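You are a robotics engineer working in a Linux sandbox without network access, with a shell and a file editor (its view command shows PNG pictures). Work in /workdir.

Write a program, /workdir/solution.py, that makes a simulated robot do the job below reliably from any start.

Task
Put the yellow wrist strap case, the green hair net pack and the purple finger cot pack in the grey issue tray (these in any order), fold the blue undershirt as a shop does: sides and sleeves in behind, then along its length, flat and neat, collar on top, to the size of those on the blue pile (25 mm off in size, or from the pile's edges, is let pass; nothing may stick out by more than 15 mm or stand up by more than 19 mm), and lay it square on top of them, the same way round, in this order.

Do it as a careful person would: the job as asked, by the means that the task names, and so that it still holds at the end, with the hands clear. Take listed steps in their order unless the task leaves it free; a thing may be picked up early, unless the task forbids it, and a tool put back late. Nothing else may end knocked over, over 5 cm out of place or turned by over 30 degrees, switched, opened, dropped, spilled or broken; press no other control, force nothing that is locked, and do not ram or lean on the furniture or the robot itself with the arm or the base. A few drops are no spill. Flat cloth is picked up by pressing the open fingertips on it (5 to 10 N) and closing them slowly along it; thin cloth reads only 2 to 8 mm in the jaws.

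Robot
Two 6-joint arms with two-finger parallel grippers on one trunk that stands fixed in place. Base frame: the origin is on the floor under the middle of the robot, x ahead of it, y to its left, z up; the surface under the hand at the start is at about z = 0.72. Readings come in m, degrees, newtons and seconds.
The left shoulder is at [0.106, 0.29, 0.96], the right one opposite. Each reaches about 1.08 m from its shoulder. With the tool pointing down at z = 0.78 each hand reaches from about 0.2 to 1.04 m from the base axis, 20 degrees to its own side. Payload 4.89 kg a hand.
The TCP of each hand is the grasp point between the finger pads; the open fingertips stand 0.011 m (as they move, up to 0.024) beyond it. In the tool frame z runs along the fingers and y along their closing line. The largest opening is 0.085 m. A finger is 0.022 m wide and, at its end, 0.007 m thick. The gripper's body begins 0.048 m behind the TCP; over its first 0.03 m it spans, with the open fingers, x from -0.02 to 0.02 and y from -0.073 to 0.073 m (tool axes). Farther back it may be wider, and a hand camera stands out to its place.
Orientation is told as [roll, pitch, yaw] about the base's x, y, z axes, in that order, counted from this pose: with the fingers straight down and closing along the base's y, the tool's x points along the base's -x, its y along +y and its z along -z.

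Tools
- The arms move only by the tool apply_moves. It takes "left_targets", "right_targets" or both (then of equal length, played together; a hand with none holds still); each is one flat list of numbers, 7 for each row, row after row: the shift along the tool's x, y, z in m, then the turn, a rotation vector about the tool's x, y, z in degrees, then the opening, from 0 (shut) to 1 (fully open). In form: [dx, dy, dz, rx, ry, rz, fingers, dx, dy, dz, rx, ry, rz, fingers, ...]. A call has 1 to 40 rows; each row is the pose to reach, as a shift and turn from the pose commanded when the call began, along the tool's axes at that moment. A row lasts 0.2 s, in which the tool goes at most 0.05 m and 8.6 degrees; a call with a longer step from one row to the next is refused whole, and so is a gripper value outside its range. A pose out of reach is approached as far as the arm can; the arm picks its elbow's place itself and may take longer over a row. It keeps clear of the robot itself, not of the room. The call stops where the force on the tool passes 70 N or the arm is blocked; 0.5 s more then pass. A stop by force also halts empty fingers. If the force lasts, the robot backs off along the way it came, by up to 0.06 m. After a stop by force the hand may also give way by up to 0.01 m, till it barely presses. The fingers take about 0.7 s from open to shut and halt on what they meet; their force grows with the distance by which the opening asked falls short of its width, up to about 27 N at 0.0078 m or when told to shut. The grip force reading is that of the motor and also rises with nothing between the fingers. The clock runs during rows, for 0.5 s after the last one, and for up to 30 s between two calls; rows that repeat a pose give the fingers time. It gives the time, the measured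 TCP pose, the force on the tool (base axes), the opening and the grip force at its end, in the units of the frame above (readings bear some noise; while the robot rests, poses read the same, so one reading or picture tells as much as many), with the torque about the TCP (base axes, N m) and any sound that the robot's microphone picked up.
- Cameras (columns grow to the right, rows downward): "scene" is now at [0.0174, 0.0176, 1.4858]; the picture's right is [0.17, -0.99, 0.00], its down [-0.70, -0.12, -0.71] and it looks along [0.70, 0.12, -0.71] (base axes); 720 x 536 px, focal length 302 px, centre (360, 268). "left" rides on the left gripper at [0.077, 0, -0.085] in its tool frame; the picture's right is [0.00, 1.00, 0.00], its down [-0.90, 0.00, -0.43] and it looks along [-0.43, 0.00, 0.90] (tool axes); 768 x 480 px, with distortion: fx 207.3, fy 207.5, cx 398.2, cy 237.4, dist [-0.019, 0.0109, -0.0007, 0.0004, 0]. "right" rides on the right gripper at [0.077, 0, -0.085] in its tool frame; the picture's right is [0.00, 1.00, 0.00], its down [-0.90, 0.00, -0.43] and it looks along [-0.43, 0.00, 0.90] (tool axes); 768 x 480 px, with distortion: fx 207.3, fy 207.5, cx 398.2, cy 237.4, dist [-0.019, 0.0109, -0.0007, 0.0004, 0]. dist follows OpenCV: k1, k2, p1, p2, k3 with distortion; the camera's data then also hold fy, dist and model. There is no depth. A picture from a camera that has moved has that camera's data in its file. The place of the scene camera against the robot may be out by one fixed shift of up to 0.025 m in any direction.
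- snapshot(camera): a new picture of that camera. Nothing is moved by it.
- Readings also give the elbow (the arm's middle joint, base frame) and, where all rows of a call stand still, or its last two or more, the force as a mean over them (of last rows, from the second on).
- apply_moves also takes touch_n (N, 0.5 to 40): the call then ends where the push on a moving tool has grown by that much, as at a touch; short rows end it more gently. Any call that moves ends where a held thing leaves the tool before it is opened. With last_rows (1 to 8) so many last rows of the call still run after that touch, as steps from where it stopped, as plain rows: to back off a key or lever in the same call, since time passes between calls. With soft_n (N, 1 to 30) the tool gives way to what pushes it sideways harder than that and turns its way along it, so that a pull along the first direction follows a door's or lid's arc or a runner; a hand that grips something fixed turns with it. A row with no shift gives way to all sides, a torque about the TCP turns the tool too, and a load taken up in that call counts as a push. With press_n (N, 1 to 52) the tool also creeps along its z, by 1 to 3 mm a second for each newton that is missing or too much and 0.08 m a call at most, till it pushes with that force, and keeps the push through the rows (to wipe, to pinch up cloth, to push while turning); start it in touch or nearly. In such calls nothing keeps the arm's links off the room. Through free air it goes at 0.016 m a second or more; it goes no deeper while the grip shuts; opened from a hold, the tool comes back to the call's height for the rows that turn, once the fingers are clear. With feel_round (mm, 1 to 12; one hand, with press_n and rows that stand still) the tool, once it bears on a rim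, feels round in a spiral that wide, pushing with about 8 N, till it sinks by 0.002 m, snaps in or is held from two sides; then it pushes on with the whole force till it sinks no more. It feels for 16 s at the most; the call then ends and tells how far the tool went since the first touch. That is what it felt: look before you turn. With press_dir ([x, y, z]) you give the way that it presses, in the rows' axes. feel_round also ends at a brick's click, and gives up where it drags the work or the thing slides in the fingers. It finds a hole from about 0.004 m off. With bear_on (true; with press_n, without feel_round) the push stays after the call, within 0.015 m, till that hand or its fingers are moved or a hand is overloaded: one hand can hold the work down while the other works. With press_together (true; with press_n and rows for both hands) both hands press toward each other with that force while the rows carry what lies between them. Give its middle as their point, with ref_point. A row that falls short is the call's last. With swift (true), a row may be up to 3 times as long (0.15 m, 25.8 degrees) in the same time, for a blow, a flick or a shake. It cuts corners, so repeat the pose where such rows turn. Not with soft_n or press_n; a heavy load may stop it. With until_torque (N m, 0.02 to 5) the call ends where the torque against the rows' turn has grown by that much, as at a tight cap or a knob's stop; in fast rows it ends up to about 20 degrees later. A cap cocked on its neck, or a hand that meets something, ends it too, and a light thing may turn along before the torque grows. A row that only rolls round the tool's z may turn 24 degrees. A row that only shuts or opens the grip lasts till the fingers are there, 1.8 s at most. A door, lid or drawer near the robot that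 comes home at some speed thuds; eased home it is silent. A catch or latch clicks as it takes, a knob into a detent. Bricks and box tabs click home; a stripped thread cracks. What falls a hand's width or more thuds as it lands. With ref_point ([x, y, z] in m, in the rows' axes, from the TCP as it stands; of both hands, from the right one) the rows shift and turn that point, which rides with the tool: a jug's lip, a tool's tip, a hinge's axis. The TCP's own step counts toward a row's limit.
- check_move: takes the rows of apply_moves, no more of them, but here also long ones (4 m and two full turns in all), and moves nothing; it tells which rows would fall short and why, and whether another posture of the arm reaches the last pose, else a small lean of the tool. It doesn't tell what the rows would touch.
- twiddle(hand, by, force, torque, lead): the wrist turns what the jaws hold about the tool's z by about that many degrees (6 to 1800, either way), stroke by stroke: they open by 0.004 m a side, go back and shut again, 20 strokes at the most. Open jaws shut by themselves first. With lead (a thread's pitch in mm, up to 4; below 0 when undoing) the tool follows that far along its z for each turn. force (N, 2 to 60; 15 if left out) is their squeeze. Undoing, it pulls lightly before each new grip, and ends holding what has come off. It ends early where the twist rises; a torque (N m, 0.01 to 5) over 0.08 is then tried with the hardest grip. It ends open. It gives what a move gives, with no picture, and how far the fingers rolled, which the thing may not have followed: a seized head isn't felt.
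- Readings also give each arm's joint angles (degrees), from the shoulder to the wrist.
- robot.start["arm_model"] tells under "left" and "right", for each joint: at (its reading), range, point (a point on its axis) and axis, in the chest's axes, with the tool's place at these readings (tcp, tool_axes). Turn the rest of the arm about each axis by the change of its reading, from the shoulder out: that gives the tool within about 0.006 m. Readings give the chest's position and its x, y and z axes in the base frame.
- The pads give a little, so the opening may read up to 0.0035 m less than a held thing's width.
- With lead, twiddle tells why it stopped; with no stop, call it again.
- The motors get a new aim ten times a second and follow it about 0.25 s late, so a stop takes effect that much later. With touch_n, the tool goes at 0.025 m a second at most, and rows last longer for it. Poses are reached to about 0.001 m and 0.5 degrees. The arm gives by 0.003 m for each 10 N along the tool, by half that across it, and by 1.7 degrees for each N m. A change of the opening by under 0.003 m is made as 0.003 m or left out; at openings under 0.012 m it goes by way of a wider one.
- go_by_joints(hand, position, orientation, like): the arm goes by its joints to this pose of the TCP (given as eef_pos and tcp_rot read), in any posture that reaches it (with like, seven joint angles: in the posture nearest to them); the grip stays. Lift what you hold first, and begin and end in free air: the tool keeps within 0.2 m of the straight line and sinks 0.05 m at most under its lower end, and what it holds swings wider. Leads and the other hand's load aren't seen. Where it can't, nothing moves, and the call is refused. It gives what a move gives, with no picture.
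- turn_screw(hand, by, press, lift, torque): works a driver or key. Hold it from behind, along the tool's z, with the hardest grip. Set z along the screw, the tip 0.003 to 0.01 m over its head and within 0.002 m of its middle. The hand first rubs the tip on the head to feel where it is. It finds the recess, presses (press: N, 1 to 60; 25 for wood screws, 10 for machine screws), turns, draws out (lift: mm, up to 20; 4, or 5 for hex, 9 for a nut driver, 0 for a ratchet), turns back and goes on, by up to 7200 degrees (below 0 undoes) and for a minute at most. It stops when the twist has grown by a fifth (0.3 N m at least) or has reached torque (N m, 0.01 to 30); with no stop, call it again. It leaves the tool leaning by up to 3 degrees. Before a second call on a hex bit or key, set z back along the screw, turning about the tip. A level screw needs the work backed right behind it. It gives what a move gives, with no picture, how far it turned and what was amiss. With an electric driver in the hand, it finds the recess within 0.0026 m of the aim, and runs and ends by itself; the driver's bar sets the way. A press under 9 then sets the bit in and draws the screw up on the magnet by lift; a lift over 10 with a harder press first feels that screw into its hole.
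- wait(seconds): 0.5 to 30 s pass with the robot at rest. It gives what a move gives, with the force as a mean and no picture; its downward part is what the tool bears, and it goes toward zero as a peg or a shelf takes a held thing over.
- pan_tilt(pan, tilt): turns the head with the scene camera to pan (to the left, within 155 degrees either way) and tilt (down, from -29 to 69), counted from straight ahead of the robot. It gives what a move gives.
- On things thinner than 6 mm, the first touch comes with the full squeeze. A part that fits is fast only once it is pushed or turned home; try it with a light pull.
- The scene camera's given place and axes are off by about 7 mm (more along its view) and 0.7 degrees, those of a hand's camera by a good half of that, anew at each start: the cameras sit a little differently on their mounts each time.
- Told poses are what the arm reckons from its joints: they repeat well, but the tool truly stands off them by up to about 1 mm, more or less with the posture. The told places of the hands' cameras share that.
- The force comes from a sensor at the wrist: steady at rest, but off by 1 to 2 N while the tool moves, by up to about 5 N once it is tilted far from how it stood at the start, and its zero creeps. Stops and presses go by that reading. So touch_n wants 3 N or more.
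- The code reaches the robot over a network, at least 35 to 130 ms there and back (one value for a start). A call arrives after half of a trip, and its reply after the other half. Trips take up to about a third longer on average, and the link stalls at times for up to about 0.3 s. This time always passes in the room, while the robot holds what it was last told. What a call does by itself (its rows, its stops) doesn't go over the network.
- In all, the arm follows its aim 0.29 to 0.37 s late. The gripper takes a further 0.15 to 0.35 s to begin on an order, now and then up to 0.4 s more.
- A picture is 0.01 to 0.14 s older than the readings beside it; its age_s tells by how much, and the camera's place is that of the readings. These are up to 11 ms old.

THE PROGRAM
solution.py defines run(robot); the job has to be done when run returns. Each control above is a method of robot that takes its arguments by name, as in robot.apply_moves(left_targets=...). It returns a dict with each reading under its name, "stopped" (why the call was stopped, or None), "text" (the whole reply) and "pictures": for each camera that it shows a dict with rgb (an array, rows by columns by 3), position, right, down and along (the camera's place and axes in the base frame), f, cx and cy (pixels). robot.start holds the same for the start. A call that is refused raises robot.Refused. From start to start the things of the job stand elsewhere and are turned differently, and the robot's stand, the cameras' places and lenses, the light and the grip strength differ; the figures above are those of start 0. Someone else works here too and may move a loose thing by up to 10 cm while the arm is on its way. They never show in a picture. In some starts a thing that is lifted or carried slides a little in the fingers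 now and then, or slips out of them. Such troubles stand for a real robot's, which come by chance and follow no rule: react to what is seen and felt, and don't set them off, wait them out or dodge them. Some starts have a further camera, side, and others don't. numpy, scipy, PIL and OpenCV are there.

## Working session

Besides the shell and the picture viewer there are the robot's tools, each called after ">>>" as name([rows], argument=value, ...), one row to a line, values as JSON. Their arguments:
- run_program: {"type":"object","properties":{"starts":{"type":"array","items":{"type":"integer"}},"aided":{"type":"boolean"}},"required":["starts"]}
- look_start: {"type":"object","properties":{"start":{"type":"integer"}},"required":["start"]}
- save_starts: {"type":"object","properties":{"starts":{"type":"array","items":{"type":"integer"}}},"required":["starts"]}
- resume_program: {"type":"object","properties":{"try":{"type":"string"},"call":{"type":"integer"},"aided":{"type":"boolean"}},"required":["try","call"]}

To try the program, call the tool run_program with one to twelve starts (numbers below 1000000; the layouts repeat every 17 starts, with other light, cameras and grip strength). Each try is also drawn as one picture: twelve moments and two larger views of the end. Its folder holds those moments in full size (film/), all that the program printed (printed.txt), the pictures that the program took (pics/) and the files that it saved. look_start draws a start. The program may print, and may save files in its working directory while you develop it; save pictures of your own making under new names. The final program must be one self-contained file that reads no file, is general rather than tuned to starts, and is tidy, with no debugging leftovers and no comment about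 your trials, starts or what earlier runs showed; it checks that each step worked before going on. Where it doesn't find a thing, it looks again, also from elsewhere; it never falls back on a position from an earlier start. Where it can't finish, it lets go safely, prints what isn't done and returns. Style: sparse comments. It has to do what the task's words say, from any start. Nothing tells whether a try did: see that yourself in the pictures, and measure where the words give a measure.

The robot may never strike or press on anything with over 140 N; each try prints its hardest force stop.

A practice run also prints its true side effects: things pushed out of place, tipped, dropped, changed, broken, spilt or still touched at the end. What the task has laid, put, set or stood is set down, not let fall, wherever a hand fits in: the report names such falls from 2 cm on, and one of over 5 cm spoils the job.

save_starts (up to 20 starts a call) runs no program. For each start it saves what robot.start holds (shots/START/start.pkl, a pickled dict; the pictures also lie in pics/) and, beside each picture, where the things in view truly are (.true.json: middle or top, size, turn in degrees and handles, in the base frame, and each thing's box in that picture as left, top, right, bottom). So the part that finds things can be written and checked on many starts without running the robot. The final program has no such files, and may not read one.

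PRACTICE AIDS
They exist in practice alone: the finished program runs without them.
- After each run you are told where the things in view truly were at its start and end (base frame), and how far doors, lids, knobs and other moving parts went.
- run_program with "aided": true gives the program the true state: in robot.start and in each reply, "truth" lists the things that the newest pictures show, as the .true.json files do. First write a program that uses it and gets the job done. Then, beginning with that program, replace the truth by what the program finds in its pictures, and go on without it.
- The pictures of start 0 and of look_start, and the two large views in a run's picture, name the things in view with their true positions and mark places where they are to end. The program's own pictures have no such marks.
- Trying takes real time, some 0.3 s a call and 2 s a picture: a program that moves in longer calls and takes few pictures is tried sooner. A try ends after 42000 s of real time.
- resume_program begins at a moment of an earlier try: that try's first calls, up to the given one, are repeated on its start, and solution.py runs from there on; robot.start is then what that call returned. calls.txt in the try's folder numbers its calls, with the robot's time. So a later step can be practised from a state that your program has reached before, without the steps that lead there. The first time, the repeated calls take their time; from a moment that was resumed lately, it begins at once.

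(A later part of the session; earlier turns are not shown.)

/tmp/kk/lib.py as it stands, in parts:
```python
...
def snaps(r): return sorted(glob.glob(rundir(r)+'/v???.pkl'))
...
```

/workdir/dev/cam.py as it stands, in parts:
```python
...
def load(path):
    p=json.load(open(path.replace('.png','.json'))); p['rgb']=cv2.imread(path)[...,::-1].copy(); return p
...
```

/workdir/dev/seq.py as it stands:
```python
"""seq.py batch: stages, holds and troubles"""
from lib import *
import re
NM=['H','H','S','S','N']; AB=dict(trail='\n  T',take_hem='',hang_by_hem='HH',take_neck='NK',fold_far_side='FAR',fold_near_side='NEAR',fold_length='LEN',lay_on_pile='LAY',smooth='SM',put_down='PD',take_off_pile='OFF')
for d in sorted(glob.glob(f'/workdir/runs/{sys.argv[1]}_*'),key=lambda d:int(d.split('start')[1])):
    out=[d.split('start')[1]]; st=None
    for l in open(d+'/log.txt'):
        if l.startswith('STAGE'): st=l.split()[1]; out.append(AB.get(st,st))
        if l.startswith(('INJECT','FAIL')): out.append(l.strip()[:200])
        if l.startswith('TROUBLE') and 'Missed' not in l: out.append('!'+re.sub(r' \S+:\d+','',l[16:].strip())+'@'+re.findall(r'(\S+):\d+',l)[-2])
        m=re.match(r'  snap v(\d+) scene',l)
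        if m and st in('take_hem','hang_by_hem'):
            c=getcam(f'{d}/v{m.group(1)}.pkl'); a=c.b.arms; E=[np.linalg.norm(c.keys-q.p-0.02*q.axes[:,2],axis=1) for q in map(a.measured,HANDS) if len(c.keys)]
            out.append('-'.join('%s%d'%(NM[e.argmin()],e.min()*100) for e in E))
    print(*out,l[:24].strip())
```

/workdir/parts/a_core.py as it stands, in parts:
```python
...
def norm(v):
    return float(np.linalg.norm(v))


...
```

>>> run_program(starts=[119,121,122,123,124,126,128,129,130,131,134,135], aided=true)

```text
start 119: the program ran to its end; ended at 985 s after 458 calls; force stops 0; side effects: none; picture: runs/070_start119/film.png
truly, at the start (base frame, m): yellow wrist strap case middle [0.855, 0.353, 0.733], turned -100.0 degrees; tray top [1.048, 0.251, 0.724], turned -70.0 degrees; green hair net pack middle [0.752, 0.376, 0.735], turned -115.0 degrees; purple finger cot pack middle [0.655, 0.399, 0.735], turned -97.0 degrees; blue undershirt middle [0.743, -0.088, 0.759], its own corners (two of the hem, then the upper outer ends) [[0.633, -0.015, 0.722], [0.703, -0.058, 0.722], [0.714, -0.151, 0.721], [0.696, 0.049, 0.721]], the middle of its top edge [0.858, -0.127, 0.722], 14% lying open
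truly, at the end (base frame, m): yellow wrist strap case middle [1.007, 0.251, 0.737], turned -162.0 degrees; tray top [1.048, 0.257, 0.724], turned -70.0 degrees; green hair net pack middle [1.078, 0.299, 0.739], turned -160.0 degrees; purple finger cot pack middle [1.105, 0.244, 0.739], turned -160.0 degrees; blue undershirt middle [0.828, -0.483, 0.789], its own corners (two of the hem, then the upper outer ends) [[0.984, -0.434, 0.791], [0.939, -0.583, 0.791], [0.886, -0.463, 0.784], [0.809, -0.491, 0.788]], the middle of its top edge [0.998, -0.518, 0.78], 28% lying open; folded blue undershirt middle [0.878, -0.504, 0.769], turned -109.0 degrees; folded blue undershirt middle [0.884, -0.5, 0.749], turned -107.0 degrees; folded blue undershirt middle [0.869, -0.49, 0.729], turned -110.0 degrees
wall 13:09:55
Starting the shirt over: the folded shirt does not match the pile's edges.
Starting the shirt over: the folded shirt does not lie flat.

start 121: the program ran to its end; ended at 374 s after 201 calls; force stops 0; side effects: none; picture: runs/070_start121/film.png
truly, at the start (base frame, m): yellow wrist strap case middle [0.82, 0.256, 0.733], turned -126.0 degrees; tray top [0.928, 0.451, 0.724], turned -88.0 degrees; green hair net pack middle [0.721, 0.366, 0.735], turned -79.0 degrees; purple finger cot pack middle [0.646, 0.31, 0.735], turned -74.0 degrees; blue undershirt middle [0.804, -0.088, 0.759], its own corners (two of the hem, then the upper outer ends) [[0.696, -0.01, 0.722], [0.765, -0.056, 0.722], [0.772, -0.15, 0.721], [0.761, 0.051, 0.721]], the middle of its top edge [0.917, -0.131, 0.722], 14% lying open; grey issue tray middle [0.928, 0.451, 0.737], turned -88.0 degrees; folded blue undershirt middle [0.838, -0.404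, 0.769], turned -102.0 degrees
truly, at the end (base frame, m): yellow wrist strap case middle [0.892, 0.458, 0.737], turned -179.0 degrees; tray top [0.93, 0.455, 0.724], turned -88.0 degrees; green hair net pack middle [0.978, 0.478, 0.739], turned 1.0 degrees; purple finger cot pack middle [0.98, 0.418, 0.739], turned -1.0 degrees; blue undershirt middle [0.793, -0.382, 0.791], its own corners (two of the hem, then the upper outer ends) [[0.94, -0.36, 0.783], [0.902, -0.514, 0.792], [0.829, -0.375, 0.785], [0.791, -0.379, 0.789]], the middle of its top edge [0.966, -0.399, 0.781], 28% lying open; folded blue undershirt middle [0.832, -0.402, 0.769], turned -103.0 degrees; folded blue undershirt middle [0.841, -0.407, 0.749], turned -100.0 degrees; folded blue undershirt middle [0.835, -0.398, 0.729], turned -103.0 degrees
wall 13:09:55

start 122: the program ran to its end; ended at 408 s after 224 calls; force stops 0; side effects: none; picture: runs/070_start122/film.png
truly, at the start (base frame, m): yellow wrist strap case middle [0.798, 0.237, 0.733], turned -63.0 degrees; tray top [0.996, 0.285, 0.724], turned -124.0 degrees; green hair net pack middle [0.646, 0.394, 0.735], turned -94.0 degrees; purple finger cot pack middle [0.603, 0.244, 0.735], turned -105.0 degrees; blue undershirt middle [0.73, -0.16, 0.759], its own corners (two of the hem, then the upper outer ends) [[0.608, -0.109, 0.722], [0.685, -0.138, 0.722], [0.713, -0.227, 0.721], [0.658, -0.034, 0.721]], the middle of its top edge [0.85, -0.176, 0.722], 14% lying open
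truly, at the end (base frame, m): yellow wrist strap case middle [1.051, 0.287, 0.737], turned -24.0 degrees; tray top [1.089, 0.263, 0.724], turned -115.0 degrees; green hair net pack middle [1.143, 0.267, 0.739], turned 155.0 degrees; purple finger cot pack middle [1.119, 0.213, 0.739], turned 154.0 degrees; blue undershirt middle [0.844, -0.556, 0.79], its own corners (two of the hem, then the upper outer ends) [[0.976, -0.518, 0.789], [0.969, -0.635, 0.792], [0.897, -0.517, 0.79], [0.868, -0.601, 0.789]], the middle of its top edge [1.017, -0.532, 0.78], 29% lying open; folded blue undershirt middle [0.856, -0.554, 0.769], turned -88.0 degrees; folded blue undershirt middle [0.872, -0.551, 0.749], turned -87.0 degrees; folded blue undershirt middle [0.866, -0.55, 0.729], turned -90.0 degrees
wall 13:09:38

start 123: the program ran to its end; ended at 389 s after 213 calls; force stops 0; side effects: none; picture: runs/070_start123/film.png
truly, at the start (base frame, m): yellow wrist strap case middle [0.678, 0.432, 0.733], turned -84.0 degrees; tray top [0.888, 0.401, 0.724], turned -123.0 degrees; green hair net pack middle [0.568, 0.374, 0.735], turned -91.0 degrees; purple finger cot pack middle [0.488, 0.367, 0.735], turned 80.0 degrees; blue undershirt middle [0.69, -0.026, 0.759], its own corners (two of the hem, then the upper outer ends) [[0.561, 0.005, 0.722], [0.642, -0.012, 0.722], [0.684, -0.096, 0.721], [0.598, 0.086, 0.721]], the middle of its top edge [0.811, -0.023, 0.722], 14% lying open
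truly, at the end (base frame, m): yellow wrist strap case middle [0.848, 0.434, 0.737], turned -32.0 degrees; tray top [0.893, 0.403, 0.724], turned -124.0 degrees; green hair net pack middle [0.938, 0.403, 0.739], turned -31.0 degrees; purple finger cot pack middle [0.909, 0.348, 0.739], turned 143.0 degrees; blue undershirt middle [0.753, -0.495, 0.79], its own corners (two of the hem, then the upper outer ends) [[0.88, -0.435, 0.792], [0.884, -0.562, 0.79], [0.773, -0.472, 0.784], [0.794, -0.537, 0.801]], the middle of its top edge [0.925, -0.484, 0.78], 28% lying open; folded blue undershirt middle [0.788, -0.494, 0.769], turned -93.0 degrees; folded blue undershirt middle [0.799, -0.494, 0.749], turned -90.0 degrees; folded blue undershirt middle [0.793, -0.492, 0.729], turned -93.0 degrees
wall 13:09:39

start 124: the program ran to its end; ended at 542 s after 265 calls; force stops 0; side effects: none; picture: runs/070_start124/film.png
truly, at the start (base frame, m): yellow wrist strap case middle [0.743, 0.415, 0.733], turned -63.0 degrees; tray top [0.896, 0.268, 0.724], turned -85.0 degrees; green hair net pack middle [0.649, 0.282, 0.735], turned -124.0 degrees; purple finger cot pack middle [0.504, 0.321, 0.735], turned -98.0 degrees; blue undershirt middle [0.655, 0.014, 0.759], its own corners (two of the hem, then the upper outer ends) [[0.535, 0.071, 0.722], [0.611, 0.038, 0.722], [0.635, -0.052, 0.721], [0.588, 0.143, 0.721]], the middle of its top edge [0.774, -0.007, 0.722], 14% lying open
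truly, at the end (base frame, m): yellow wrist strap case middle [0.843, 0.27, 0.737], turned 10.0 degrees; tray top [0.894, 0.272, 0.724], turned -85.0 degrees; green hair net pack middle [0.93, 0.303, 0.739], turned -173.0 degrees; purple finger cot pack middle [0.946, 0.239, 0.739], turned -180.0 degrees; blue undershirt middle [0.653, -0.003, 0.749], its own corners (two of the hem, then the upper outer ends) [[0.689, -0.085, 0.781], [0.725, -0.158, 0.723], [0.678, 0.173, 0.721], [0.615, 0.099, 0.73]], the middle of its top edge [0.695, 0.029, 0.734], 20% lying open; folded blue undershirt middle [0.766, -0.39, 0.769], turned -100.0 degrees; folded blue undershirt middle [0.772, -0.395, 0.749], turned -96.0 degrees; folded blue undershirt middle [0.765, -0.389, 0.729], turned -99.0 degrees
wall 13:09:54
Starting the shirt over: the folded shirt does not match the pile's edges.
Starting the shirt over: the right hand cannot get at the corner at [0.21 0.38].
Not done: the undershirt folded and laid on the pile (the hands do not hold the shirt by its ends).

start 126: the program ran to its end; ended at 659 s after 322 calls; force stops 0; side effects: none; picture: runs/070_start126/film.png
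truly, at the start (base frame, m): yellow wrist strap case middle [0.718, 0.284, 0.733], turned -87.0 degrees; tray top [0.879, 0.271, 0.724], turned -91.0 degrees; green hair net pack middle [0.648, 0.294, 0.735], turned -87.0 degrees; purple finger cot pack middle [0.656, 0.42, 0.735], turned -103.0 degrees; blue undershirt middle [0.732, -0.147, 0.759], its own corners (two of the hem, then the upper outer ends) [[0.628, -0.066, 0.722], [0.695, -0.114, 0.722], [0.698, -0.208, 0.721], [0.696, -0.007, 0.721]], the middle of its top edge [0.844, -0.195, 0.722], 14% lying open; grey issue tray middle [0.879, 0.271, 0.737], turned -91.0 degrees
truly, at the end (base frame, m): yellow wrist strap case middle [0.831, 0.281, 0.737], turned 180.0 degrees; tray top [0.875, 0.276, 0.724], turned -90.0 degrees; green hair net pack middle [0.925, 0.302, 0.739], turned 0.0 degrees; purple finger cot pack middle [0.925, 0.245, 0.739], turned -180.0 degrees; blue undershirt middle [0.739, -0.467, 0.79], its own corners (two of the hem, then the upper outer ends) [[0.882, -0.431, 0.794], [0.853, -0.559, 0.79], [0.768, -0.451, 0.795], [0.77, -0.515, 0.8]], the middle of its top edge [0.909, -0.454, 0.78], 28% lying open; folded blue undershirt middle [0.754, -0.468, 0.769], turned -90.0 degrees; folded blue undershirt middle [0.766, -0.464, 0.749], turned -87.0 degrees; folded blue undershirt middle [0.761, -0.463, 0.729], turned -90.0 degrees; grey issue tray middle [0.875, 0.276, 0.737], turned -90.0 degrees
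wall 13:09:39
Starting the shirt over: the folded shirt is not of the pile's size.

start 128: the program ran to its end; ended at 610 s after 273 calls; force stops 0; side effects: none; picture: runs/070_start128/film.png
truly, at the start (base frame, m): yellow wrist strap case middle [0.703, 0.246, 0.733], turned -116.0 degrees; tray top [0.9, 0.335, 0.724], turned -62.0 degrees; green hair net pack middle [0.685, 0.383, 0.735], turned 86.0 degrees; purple finger cot pack middle [0.594, 0.346, 0.735], turned -98.0 degrees; blue undershirt middle [0.772, -0.112, 0.759], its own corners (two of the hem, then the upper outer ends) [[0.667, -0.03, 0.722], [0.734, -0.079, 0.722], [0.738, -0.172, 0.721], [0.734, 0.029, 0.721]], the middle of its top edge [0.883, -0.159, 0.722], 14% lying open
truly, at the end (base frame, m): yellow wrist strap case middle [0.861, 0.321, 0.737], turned -153.0 degrees; tray top [0.9, 0.335, 0.724], turned -62.0 degrees; green hair net pack middle [0.934, 0.381, 0.739], turned 27.0 degrees; purple finger cot pack middle [0.96, 0.327, 0.739], turned -153.0 degrees; blue undershirt middle [0.714, -0.031, 0.75], its own corners (two of the hem, then the upper outer ends) [[0.663, -0.124, 0.721], [0.712, -0.093, 0.785], [0.654, 0.07, 0.761], [0.629, 0.089, 0.721]], the middle of its top edge [0.75, 0.004, 0.73], 20% lying open; folded blue undershirt middle [0.81, -0.469, 0.769], turned -105.0 degrees; folded blue undershirt middle [0.823, -0.473, 0.749], turned -104.0 degrees; folded blue undershirt middle [0.817, -0.463, 0.729], turned -107.0 degrees; grey issue tray middle [0.9, 0.335, 0.737], turned -62.0 degrees
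wall 13:09:40
Starting the shirt over: the folded shirt does not match the pile's edges.
Starting the shirt over: the hem does not come to lie free.
Not done: the undershirt folded and laid on the pile (the cloth is not in the jaws).

start 129: the program ran to its end; ended at 664 s after 326 calls; force stops 0; side effects: none; picture: runs/070_start129/film.png
truly, at the start (base frame, m): yellow wrist strap case middle [0.671, 0.344, 0.733], turned -71.0 degrees; tray top [0.902, 0.41, 0.724], turned -55.0 degrees; green hair net pack middle [0.585, 0.375, 0.735], turned -88.0 degrees; purple finger cot pack middle [0.505, 0.423, 0.735], turned -119.0 degrees; blue undershirt middle [0.734, 0.026, 0.759], its own corners (two of the hem, then the upper outer ends) [[0.602, 0.029, 0.722], [0.684, 0.03, 0.722], [0.743, -0.043, 0.721], [0.621, 0.117, 0.721]], the middle of its top edge [0.852, 0.054, 0.722], 14% lying open
truly, at the end (base frame, m): yellow wrist strap case middle [0.852, 0.387, 0.737], turned -141.0 degrees; tray top [0.899, 0.415, 0.724], turned -54.0 degrees; green hair net pack middle [0.92, 0.464, 0.739], turned -143.0 degrees; purple finger cot pack middle [0.958, 0.417, 0.739], turned -146.0 degrees; blue undershirt middle [0.736, -0.558, 0.79], its own corners (two of the hem, then the upper outer ends) [[0.881, -0.501, 0.793], [0.878, -0.609, 0.786], [0.785, -0.504, 0.79], [0.764, -0.597, 0.793]], the middle of its top edge [0.898, -0.522, 0.783], 27% lying open; folded blue undershirt middle [0.762, -0.562, 0.769], turned -87.0 degrees; folded blue undershirt middle [0.761, -0.552, 0.749], turned -83.0 degrees; folded blue undershirt middle [0.753, -0.551, 0.729], turned -86.0 degrees
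wall 13:09:52
Starting the shirt over: the folded shirt does not match the pile's edges.

start 130: the program ran to its end; ended at 598 s after 302 calls; force stops 0; side effects: none; picture: runs/070_start130/film.png
truly, at the start (base frame, m): yellow wrist strap case middle [0.625, 0.293, 0.733], turned -65.0 degrees; tray top [0.951, 0.354, 0.724], turned -81.0 degrees; green hair net pack middle [0.63, 0.433, 0.735], turned -50.0 degrees; purple finger cot pack middle [0.541, 0.42, 0.735], turned -71.0 degrees; blue undershirt middle [0.734, 0.01, 0.759], its own corners (two of the hem, then the upper outer ends) [[0.641, 0.105, 0.722], [0.701, 0.048, 0.722], [0.693, -0.045, 0.721], [0.716, 0.155, 0.721]], the middle of its top edge [0.839, -0.051, 0.722], 14% lying open; folded blue undershirt middle [0.793, -0.428, 0.769], turned -72.0 degrees
truly, at the end (base frame, m): yellow wrist strap case middle [0.902, 0.359, 0.737], turned 10.0 degrees; tray top [0.945, 0.36, 0.724], turned -80.0 degrees; green hair net pack middle [0.989, 0.397, 0.739], turned -170.0 degrees; purple finger cot pack middle [1.0, 0.34, 0.739], turned 10.0 degrees; blue undershirt middle [0.777, -0.436, 0.79], its own corners (two of the hem, then the upper outer ends) [[0.898, -0.334, 0.789], [0.904, -0.479, 0.792], [0.797, -0.403, 0.784], [0.781, -0.45, 0.789]], the middle of its top edge [0.939, -0.364, 0.78], 28% lying open; folded blue undershirt middle [0.805, -0.427, 0.769], turned -75.0 degrees; folded blue undershirt middle [0.806, -0.431, 0.749], turned -71.0 degrees; folded blue undershirt middle [0.799, -0.424, 0.729], turned -74.0 degrees
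wall 13:09:54
Starting the shirt over: the folded shirt does not match the pile's edges.

start 131: the program ran to its end; ended at 364 s after 187 calls; force stops 0; side effects: none; picture: runs/070_start131/film.png
truly, at the start (base frame, m): yellow wrist strap case middle [0.635, 0.245, 0.733], turned -89.0 degrees; tray top [0.882, 0.333, 0.724], turned -93.0 degrees; green hair net pack middle [0.697, 0.378, 0.735], turned -113.0 degrees; purple finger cot pack middle [0.566, 0.371, 0.735], turned -94.0 degrees; blue undershirt middle [0.706, -0.133, 0.759], its own corners (two of the hem, then the upper outer ends) [[0.585, -0.077, 0.722], [0.661, -0.109, 0.722], [0.686, -0.199, 0.721], [0.638, -0.004, 0.721]], the middle of its top edge [0.825, -0.153, 0.722], 14% lying open
truly, at the end (base frame, m): yellow wrist strap case middle [0.836, 0.343, 0.737], turned -3.0 degrees; tray top [0.88, 0.336, 0.724], turned -93.0 degrees; green hair net pack middle [0.929, 0.359, 0.739], turned 177.0 degrees; purple finger cot pack middle [0.928, 0.301, 0.739], turned 177.0 degrees; blue undershirt middle [0.793, -0.583, 0.79], its own corners (two of the hem, then the upper outer ends) [[0.904, -0.504, 0.797], [0.93, -0.585, 0.788], [0.822, -0.506, 0.789], [0.844, -0.617, 0.796]], the middle of its top edge [0.945, -0.5, 0.784], 28% lying open; folded blue undershirt middle [0.799, -0.568, 0.769], turned -68.0 degrees; folded blue undershirt middle [0.811, -0.574, 0.749], turned -67.0 degrees; folded blue undershirt middle [0.804, -0.571, 0.729], turned -69.0 degrees; grey issue tray middle [0.88, 0.336, 0.737], turned -93.0 degrees
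wall 13:09:39

start 134: the program ran to its end; ended at 333 s after 177 calls; force stops 0; side effects: none; picture: runs/070_start134/film.png
truly, at the start (base frame, m): yellow wrist strap case middle [0.69, 0.404, 0.733], turned -72.0 degrees; tray top [0.873, 0.376, 0.724], turned -58.0 degrees; green hair net pack middle [0.598, 0.462, 0.735], turned -67.0 degrees; purple finger cot pack middle [0.52, 0.413, 0.735], turned -98.0 degrees; blue undershirt middle [0.755, -0.012, 0.759], its own corners (two of the hem, then the upper outer ends) [[0.623, -0.008, 0.722], [0.705, -0.008, 0.722], [0.764, -0.081, 0.721], [0.642, 0.079, 0.721]], the middle of its top edge [0.873, 0.017, 0.722], 14% lying open
truly, at the end (base frame, m): yellow wrist strap case middle [0.829, 0.36, 0.737], turned -149.0 degrees; tray top [0.873, 0.38, 0.724], turned -59.0 degrees; green hair net pack middle [0.899, 0.425, 0.739], turned -149.0 degrees; purple finger cot pack middle [0.932, 0.376, 0.739], turned -150.0 degrees; blue undershirt middle [0.728, -0.382, 0.79], its own corners (two of the hem, then the upper outer ends) [[0.874, -0.313, 0.802], [0.88, -0.42, 0.796], [0.725, -0.35, 0.784], [0.787, -0.422, 0.802]], the middle of its top edge [0.874, -0.326, 0.796], 26% lying open; folded blue undershirt middle [0.745, -0.378, 0.769], turned -76.0 degrees; folded blue undershirt middle [0.757, -0.377, 0.749], turned -75.0 degrees; folded blue undershirt middle [0.75, -0.371, 0.729], turned -78.0 degrees
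wall 13:09:38

start 135: the program ran to its end; ended at 400 s after 213 calls; force stops 0; side effects: none; picture: runs/070_start135/film.png
truly, at the start (base frame, m): yellow wrist strap case middle [0.709, 0.501, 0.733], turned -106.0 degrees; tray top [0.838, 0.361, 0.724], turned -88.0 degrees; green hair net pack middle [0.561, 0.348, 0.735], turned -64.0 degrees; purple finger cot pack middle [0.597, 0.506, 0.735], turned -28.0 degrees; blue undershirt middle [0.753, 0.071, 0.759], its own corners (two of the hem, then the upper outer ends) [[0.625, 0.107, 0.722], [0.705, 0.087, 0.722], [0.744, 0.002, 0.721], [0.665, 0.187, 0.721]], the middle of its top edge [0.874, 0.069, 0.722], 14% lying open
truly, at the end (base frame, m): yellow wrist strap case middle [0.792, 0.369, 0.737], turned -178.0 degrees; tray top [0.838, 0.366, 0.724], turned -88.0 degrees; green hair net pack middle [0.884, 0.393, 0.739], turned 2.0 degrees; purple finger cot pack middle [0.887, 0.335, 0.739], turned 1.0 degrees; blue undershirt middle [0.645, 0.415, 0.749], its own corners (two of the hem, then the upper outer ends) [[0.669, 0.43, 0.777], [0.633, 0.569, 0.722], [0.694, 0.47, 0.731], [0.672, 0.442, 0.742]], the middle of its top edge [0.732, 0.339, 0.724], 19% lying open; folded blue undershirt middle [0.82, -0.356, 0.769], turned -109.0 degrees; folded blue undershirt middle [0.826, -0.355, 0.749], turned -104.0 degrees; folded blue undershirt middle [0.82, -0.346, 0.729], turned -106.0 degrees; grey issue tray middle [0.838, 0.366, 0.737], turned -88.0 degrees
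wall 13:09:51
Starting the shirt over: the folded shirt does not match the pile's edges.
Starting the shirt over: the right hand cannot get at the corner at [0.24 0.46].
Not done: the undershirt folded and laid on the pile (a move was stopped).
```

```bash
cd /workdir/dev; python seq.py 070; grep -H "VARIANT\|PEEK\|STOP" ../runs/070_*/log.txt | grep -v touch_n | cut -c18- | sed 's/.log.txt//; s/, /,/g' | cut -c1-170; python sk.py 070; python fin.py $(ls ../runs | grep 070_ | sed 's/start//' | paste -sd,) 0 | cut -c1-12,38-
```

```text
119 
  T  S2-S0 HH NK FAR NEAR LEN LAY SM !the folded shirt does not match the pile's edges@fold_and_lay PD OFF PD 
  T  H2-N5 HH NK FAR NEAR LEN LAY SM !the folded shirt does not lie flat@fold_and_lay PD OFF PD 
  T  H2-S1 S2-S1 HH NK FAR NEAR LEN LAY SM #323 [8003s t=985.1] 2 |
121 
  T  S2-S2 HH NK FAR NEAR LEN LAY SM #137 [3251s t=373.5] 2 |
122 
  T  S3-S1 HH NK FAR NEAR LEN LAY SM #150 [3406s t=408.1] 2 |
123 
  T  S4-S1 HH NK FAR NEAR LEN LAY SM #144 [3203s t=389.1] 2 |
124 
  T  S2-S0 HH NK FAR NEAR LEN LAY SM !the folded shirt does not match the pile's edges@fold_and_lay PD OFF PD 
  T  !the right hand cannot get at the corner at [0.21 0.38]@take_corners PD 
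  T  N4-H17 N11-H17 N10-H16 N8-H15 !the hands do not hold the shirt by its ends@spread PD #186 [5364s t=542.4] 2 |
126 
  T  S2-S1 HH NK FAR NEAR LEN LAY SM !the folded shirt is not of the pile's size@fold_and_lay PD OFF PD 
  T  H4-S1 S1-S1 HH NK FAR NEAR LEN LAY SM #225 [5612s t=659.0] 2 |
128 
  T  S3-S2 HH NK FAR NEAR LEN LAY SM !the folded shirt does not match the pile's edges@fold_and_lay PD OFF PD 
  T  H3-S4 S1-S5 S1-H18 H0-H18 H0-N5 !the hem does not come to lie free@g PD 
  T  !the cloth is not in the jaws@stretch PD #194 [5797s t=610.3] 2 |
129 
  T  S9-S1 HH NK FAR NEAR LEN LAY SM !the folded shirt does not match the pile's edges@fold_and_lay PD OFF PD 
  T  N2-H0 HH NK FAR NEAR LEN LAY !a move was stopped@check_grip SM #228 [5695s t=663.6] 2 |
130 
  T  S2-S1 HH NK FAR NEAR LEN LAY SM !the folded shirt does not match the pile's edges@fold_and_lay PD OFF PD 
  T  H3-S0 HH NK FAR NEAR LEN LAY SM #207 [5270s t=598.2] 2 |
131 
  T  S1-S1 HH NK FAR NEAR LEN LAY SM #127 [3300s t=363.4] 2 |
134 
  T  S9-S1 HH NK FAR NEAR LEN LAY SM #119 [3259s t=332.5] 2 |
135 
  T  S2-S1 HH NK FAR NEAR LEN LAY SM !the folded shirt does not match the pile's edges@fold_and_lay PD OFF PD 
  T  !the right hand cannot get at the corner at [0.24 0.46]@take_corners PD 
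  T !a move was stopped@drape PD #148 [3710s t=399.7] 2 |
119:VARIANT 0.044
119:PEEK laid [[-187,-148],[106,-99],[120,127],[-176,73]] [0.031,0.039,0.031,-0.045]
119:PEEK pulled [[-177,-155],[133,-117],[148,135],[-170,68]] [0.028,0.01,0.029,-0.021]
119:PEEK laid [[-189,-107],[115,-95],[105,135],[-167,174]] [0.027,0.035,0.0,0.009]
119:PEEK pulled [[-166,-122],[140,-115],[146,136],[-163,147]] [0.021,0.014,0.017,0.012]
119:PEEK laid [[-181,-116],[119,-95],[110,135],[-167,156]] [0.016,0.04,-0.021,0.004]
119:PEEK pulled [[-157,-133],[139,-116],[145,137],[-159,144]] [0.025,0.017,0.001,0.012]
121:VARIANT 0.054
121:PEEK laid [[-193,-111],[109,-101],[102,135],[-177,163]] [0.022,0.047,-0.013,0.006]
121:PEEK pulled [[-169,-125],[136,-117],[136,146],[-170,156]] [0.032,0.022,0.003,0.014]
122:VARIANT 0.044
122:PEEK laid [[-178,-120],[120,-99],[110,143],[-148,151]] [0.029,0.015,0.052,0.015]
122:PEEK pulled [[-156,-134],[142,-116],[165,134],[-139,146]] [0.023,0.011,0.02,0.017]
123:#17 [35s t=34.8] 10 |l [0.239,0.435,0.077] F[-0.2,-0.1,0.7] w0.0413 STOP  row 5 (left hand): the held thing left the tool; the comman
123:VARIANT 0.044
123:PEEK laid [[-174,-130],[116,-95],[115,131],[-174,145]] [0.025,0.049,-0.001,0.007]
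123:PEEK pulled [[-146,-144],[141,-113],[147,128],[-173,128]] [0.003,0.027,0.004,0.007]
124:VARIANT 0.054
124:PEEK laid [[-194,-117],[103,-97],[101,130],[-179,157]] [0.033,0.039,-0.016,-0.006]
124:PEEK pulled [[-172,-133],[128,-116],[135,142],[-176,137]] [0.032,0.02,0.001,0.007]
126:VARIANT 0.054
126:PEEK laid [[-121,-138],[102,-120],[105,143],[-203,188]] [-0.002,0.021,0.043,-0.04]
126:PEEK pulled [[-172,-47],[134,-130],[133,136],[-201,187]] [0.025,0.021,-0.042,-0.005]
126:PEEK laid [[-180,-108],[116,-95],[100,139],[-171,157]] [0.022,0.048,0.015,0.004]
126:PEEK pulled [[-154,-122],[139,-117],[162,137],[-155,139]] [0.003,0.027,0.017,0.023]
128:VARIANT 0.044
128:PEEK laid [[-208,-84],[110,-99],[118,137],[-153,153]] [0.02,0.02,-0.005,0.004]
128:PEEK pulled [[-187,-105],[134,-119],[145,144],[-144,163]] [0.026,0.006,0.005,0.007]
129:VARIANT 0.054
129:PEEK laid [[-173,-141],[120,-99],[92,146],[-162,147]] [0.009,0.037,0.045,0.001]
129:PEEK pulled [[-141,-158],[140,-114],[150,124],[-152,129]] [0.004,0.028,0.039,0.007]
129:#188 [5006s t=550.8] 18 |l [0.289,0.127,0.03] F[-2.1,-0.8,3.3] w0.0252 |r [0.049,0.155,0.09] F[0.5,1.1,-0.3] w0.0764 STOP  row 18 (left hand): the held thing left the
129:PEEK laid [[-183,-105],[115,-83],[100,143],[-172,169]] [0.004,0.036,0.039,-0.012]
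129:PEEK pulled [[-150,-127],[137,-110],[172,114],[-151,146]] [0.008,0.045,0.009,0.02]
130:VARIANT 0.054
130:PEEK laid [[-171,-148],[115,-99],[101,141],[-177,135]] [0.011,0.033,0.049,0.01]
130:PEEK pulled [[-140,-164],[150,-108],[155,129],[-157,117]] [0.009,0.028,0.019,0.007]
130:PEEK laid [[-183,-117],[110,-100],[106,145],[-167,153]] [0.029,0.02,0.051,0.019]
130:PEEK pulled [[-157,-138],[138,-114],[153,135],[-160,131]] [0.025,0.022,0.033,0.024]
131:VARIANT 0.054
131:PEEK laid [[-170,-127],[120,-85],[103,135],[-177,133]] [0.024,0.033,0.048,0.011]
131:PEEK pulled [[-145,-141],[145,-107],[152,131],[-163,115]] [0.023,0.035,0.005,0.014]
134:VARIANT 0.054
134:PEEK laid [[-176,-110],[112,-84],[91,137],[-174,161]] [0.012,0.026,0.05,0.003]
134:PEEK pulled [[-148,-126],[138,-110],[140,134],[-155,142]] [0.012,0.024,0.009,0.01]
135:VARIANT 0.044
135:PEEK laid [[-203,-78],[105,-101],[110,135],[-159,183]] [0.018,0.048,-0.008,0.019]
135:PEEK pulled [[-178,-100],[127,-120],[151,146],[-166,160]] [0.031,0.009,0.008,0.017]
135:#139 [3676s t=379.6] 11 |l [0.177,0.185,0.49] F[-0.2,1.4,-0.9] w0.0 |r [0.098,-0.476,0.326] F[1.2,0.2,-0.4] w0.0851 STOP  row 6 (left hand): the held thing left the t
070_119      2.5  -11.5   -9.5    2.0  -17.7   13.1  -43.6    0.6   -8.3  -18.0 -174.0  138.9  354.7  282.0
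070_119      0.0   -6.9   -8.0   -4.1  -17.2   13.4   12.5    2.6   -3.4   -4.0 -164.7  144.1  356.2  280.0
070_119      1.6  -10.0   -9.4   -1.6  -17.3   13.3    6.0    4.0    2.9   -7.4 -158.0  140.7  357.2  282.9
070_121      0.6   -3.1  -11.8   -0.2  -11.2   20.4   15.6   11.5    0.4    2.6 -169.5  137.2  365.5  283.6
070_122      4.5  -22.4  -24.8   -0.2    2.0   23.1    6.6   -5.2  -17.3  -23.3 -147.5  152.3  361.5  284.8
070_123      1.9   -8.0   -8.5    1.7   -1.2   26.8   -8.0   -3.6   27.1   -8.2 -159.4  143.1  359.6  285.6
070_124     -0.1   -3.2   -5.8   -4.5   -6.9   28.4    2.0   10.1    4.4    8.6 -173.7  139.1  368.9  278.9
070_126      0.7   -7.7   -9.7   -3.4    3.1   21.6   19.8    5.1  116.4    8.9 -145.3  137.9  367.8  282.0
070_126      0.7   -6.9   -9.5   -2.1    1.0   21.6    8.6    0.4    1.7  -18.5 -154.9  153.0  360.8  279.6
070_128      2.6   -8.3  -16.1    0.3  -15.5   18.7   29.4    4.1  -43.0  -34.3 -166.0  127.8  369.8  280.4
070_129      3.0  -16.6  -22.1   -2.9    4.7   23.6  -14.7    4.4   12.3   19.9 -145.8  170.9  364.1  295.4
070_129      2.8  -14.1  -18.2   -0.6    4.9   22.4    9.5  -13.8    1.2  -19.7 -150.4  162.7  352.6  285.9
070_130     -0.3   -2.1  -13.1   -4.0   17.9   32.5  -23.6   -8.8   15.5    4.8 -149.1  157.8  364.2  286.7
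070_130      2.2   -8.6   -8.3   -0.9   17.6   32.8   -3.5    5.5    2.9   -6.6 -159.0  153.4  364.2  273.4
070_131      1.4   -8.1  -12.1   -0.9   21.3   23.6  -13.3    9.2   17.7   15.8 -153.9  159.7  363.0  269.1
070_134     -0.7    0.9   -1.8   -4.0   13.9   27.5    7.7  -11.5    7.7  -25.4 -151.4  151.3  348.1  271.9
070_135      2.3   -5.3  -11.0    0.1  -15.1   31.4   29.9    9.7  -11.6  -19.1 -171.9  140.7  355.4  281.1
          angle   seen   true  shoff    yaw      x  nearY   farY  nearS   farS  nearX   farX    len    wid
mean        1.51  -8.35 -11.74  -1.48  -0.93  23.18   2.41   1.44   7.46  -7.30-158.50 147.67 360.80 281.36
sd          1.34   5.44   5.59   1.99  13.00   6.11  18.28   7.40  31.16  15.12   9.58  10.82   5.88   5.94
r6         -0.04   0.15   0.01  -0.11  -0.30   0.01   1.00   0.20  -0.03  -0.34  -0.06  -0.40   0.10  -0.12
r7         -0.04   0.14   0.13   0.06  -0.35  -0.09   0.20   1.00   0.04   0.43  -0.52  -0.40   0.55  -0.17
r8         -0.32   0.14   0.22  -0.33   0.33   0.10  -0.03   0.04   1.00   0.54   0.46   0.06   0.19   0.04
r9         -0.29   0.08  -0.00  -0.42   0.32   0.14  -0.34   0.43   0.54   1.00   0.20   0.34   0.44   0.16
r10         0.11  -0.34  -0.40  -0.33   0.68   0.17  -0.06  -0.52   0.46   0.20   1.00   0.67  -0.02   0.21
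070_119 53 o[[-3, 11], [-20, 1]] [[15, 16], [-6, 6]] true [[7, 20], [-24, 0]] 1.1s
070_121 53 o[[5, -6], [-16, 10]] [[14, 2], [0, 19]] true [[-1, -11], [-32, 20]] 1.0s
070_122 63 o[[-12, -2], [3, 6]] [[-2, 12], [8, 15]] true [[-13, 9], [-6, 12]] 1.0s
070_123 58 o[[0, 8], [-12, -2]] [[7, 12], [0, 4]] true [[3, 9], [-22, -7]] 1.1s
070_124 52 o[[8, 7], [-11, 3]] [[13, 9], [5, 12]] true [[6, -2], [-27, 6]] 1.1s
070_126 52 o[[24, -2], [-17, 21]] [[43, 8], [-4, 40]] true [[34, 10], [-27, 49]] 1.1s
070_128 49 o[[13, -2], [-22, 21]] [[22, 1], [-6, 28]] true [[17, 0], [-26, 28]] 1.0s
070_129 52 o[[-26, 0], [13, -6]] [[-7, 26], [21, 0]] true [[-19, 22], [10, -6]] 1.1s
070_130 53 o[[-12, 5], [3, -9]] [[-5, 30], [9, -2]] true [[-14, 28], [-11, -6]] 1.1s
070_131 49 o[[-10, -4], [4, -5]] [[-3, 14], [9, -1]] true [[-9, 6], [-4, -4]] 1.1s
070_134 48 o[[-12, -4], [-15, -1]] [[-4, 1], [-7, 7]] true [[-15, -2], [-6, 6]] 1.1s
070_135 49 o[[6, -1], [-14, 22]] [[14, 7], [3, 31]] true [[8, -8], [-20, 25]] 1.1s
```

View /workdir/v/a.png

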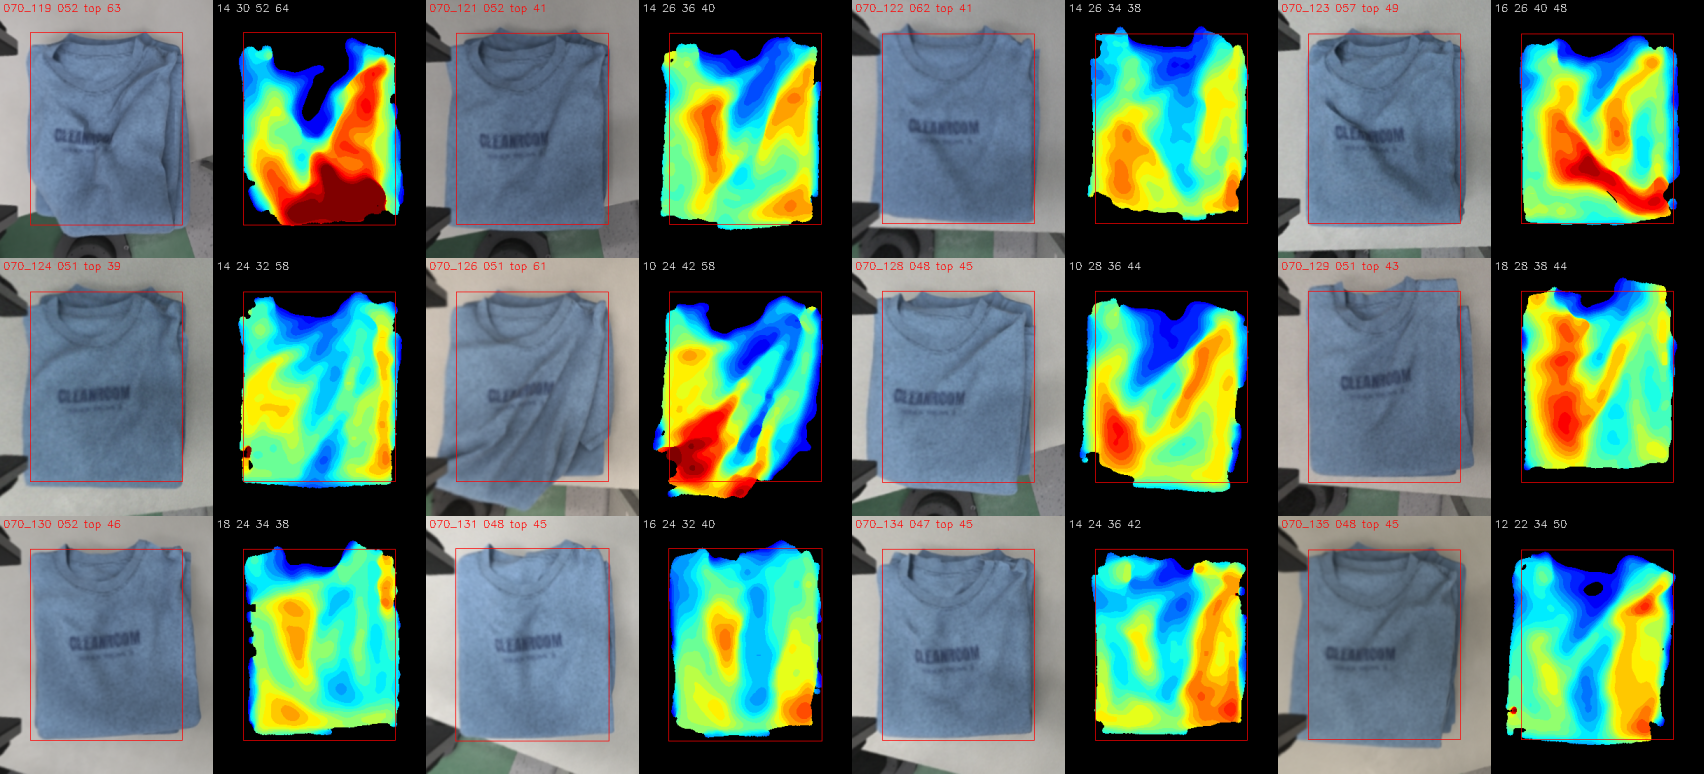

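```bash
cd /workdir/dev && python ln.py 070; python fin.py $(ls ../runs | grep 070_ | sed 's/start//' | paste -sd,) -1 | cut -c1-12,38-; grep -n "ray" ../runs/070_start122/*.txt | grep -v STATE | cut -c1-200 | head; python - <<'E'
from lib import *
last=None
for f in snaps('070_122'):
    d=pickle.load(open(f,'rb')); t=[t for t in d['truth'] or [] if 'issue tray' in t['name']]
    if t and (last is None or norm(np.subtract(last,t[0]['centre']))>0.003): last=t[0]['centre']; print(f[-8:],t[0]['centre'],t[0]['yaw'],d['tray'] and np.round(d['tray'][:3],3))
E
```

```text
070_119  332 323 308 275 278 | 312 303 303 278 275 | -160,-134 -160, 144  143,-135  143, 140  152,  16 | -17 13,-40
070_121  342 325 324 269 277 | 318 301 307 279 290 | -171,-124 -171, 155  129,-140  136, 150  147,  27 | -11 20,-35
070_122  328 316 313 271 279 | 318 303 307 280 286 | -161,-135 -139, 145  142,-148  168, 136  169,  18 |   2 23,-42
070_123  335 324 319 261 272 | 315 289 322 270 279 | -153,-141 -173, 128  136,-141  149, 138  152,  14 |  -1 27,-42
070_124  338 321 325 264 272 | 321 313 311 272 282 | -171,-135 -176, 137  142,-135  135, 148  147,  24 |  -7 28,-39
070_126  339 326 323 258 275 | 322 310 316 258 276 | -158,-120 -154, 138  152,-138  162, 138  166,  12 |   1 22,-44
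070_128  336 318 336 257 256 | 315 300 294 271 291 | -189,-104 -149, 164  110,-137  145, 152  148,  37 | -15 19,-40
070_129  338 326 323 262 270 | 312 304 303 273 288 | -151,-127 -151, 145  152,-148  152, 139  162,  26 |   5 22,-48
070_130  335 325 321 265 270 | 325 317 323 268 266 | -163,-138 -163, 129  154,-132  161, 134  162,  18 |  18 33,-43
070_131  339 327 319 256 275 | 325 324 318 254 257 | -151,-143 -163, 111  173,-122  154, 134  167,  10 |  21 24,-49
070_134  328 312 316 262 273 | 302 296 297 268 278 | -153,-126 -157, 141  143,-138  139, 140  147,  17 |  14 27,-39
070_135  336 315 321 259 286 | 327 313 321 260 268 | -180,-101 -166, 159  132,-127  154, 140  154,  21 | -15 31,-31
         336 322 321 263 274 | 318 306 310 269 278 | -163,-127 -160, 142  142,-137  150, 141  156,  20 |  -1 24,-41
           4   5   7   6   7 |   7   9   9   8  10 |   12,  13   10,  14   15,   7   10,   6    8,   7 |  13 5,5
neck-fold, right, left side, fold width, shoulder width (table | pile) | near R, near L, far R, far L, neck | pile
070_119 126  [[-3, 7], [-14, 2]] [[2, 12], [12, 12]] true [[-14, -1], [-32, 8]] 1.0s
070_121 59 o[[8, -2], [-18, 12]] [[14, 3], [0, 20]] true [[1, 4], [-34, 20]] 0.9s
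070_122 69 o[[-5, 0], [2, 7]] [[-1, 13], [9, 15]] true [[-8, 13], [-2, 10]] 0.9s
070_123 64 o[[4, 8], [-15, 1]] [[12, 13], [2, 3]] true [[3, 6], [-21, 2]] 0.9s
070_124 61 o[[8, 8], [-21, 4]] [[13, 11], [5, 12]] true [[6, 0], [-28, 12]] 0.9s
070_126 90 o[[-11, -1], [2, 2]] [[-2, 7], [8, 8]] true [[-12, 2], [-7, 2]] 1.0s
070_128 59 o[[7, 8], [-14, 8]] [[13, 16], [2, 13]] true [[9, 15], [-18, 12]] 0.9s
070_129 89 o[[-19, -1], [4, 4]] [[-11, 6], [11, 11]] true [[-20, 12], [-19, 9]] 1.0s
070_130 89 o[[-2, 5], [-6, -4]] [[4, 9], [3, 5]] true [[-8, 2], [-10, -2]] 1.0s
070_131 55 o[[-10, -3], [9, -5]] [[-3, 16], [12, 0]] true [[-8, 7], [2, -2]] 1.0s
070_134 54 o[[-10, -2], [-13, 2]] [[-3, 2], [-8, 7]] true [[-13, 2], [-28, 6]] 0.9s
070_135 56 o[[8, 9], [-17, 9]] [[13, 20], [3, 16]] true [[9, 4], [-18, 7]] 1.0s
v013.pkl [0.996, 0.285, 0.737] -124.0 None
v017.pkl [1.09, 0.259, 0.737] -115.0 [  0.486   0.292 -33.647]
v027.pkl [0.988, 0.275, 0.737] -91.0 [ 0.48   0.282 -0.308]
v043.pkl [1.17, 0.426, 0.737] -90.0 [0.66  0.432 0.   ]
v072.pkl [1.089, 0.263, 0.737] -115.0 [  0.581   0.267 -25.203]
```

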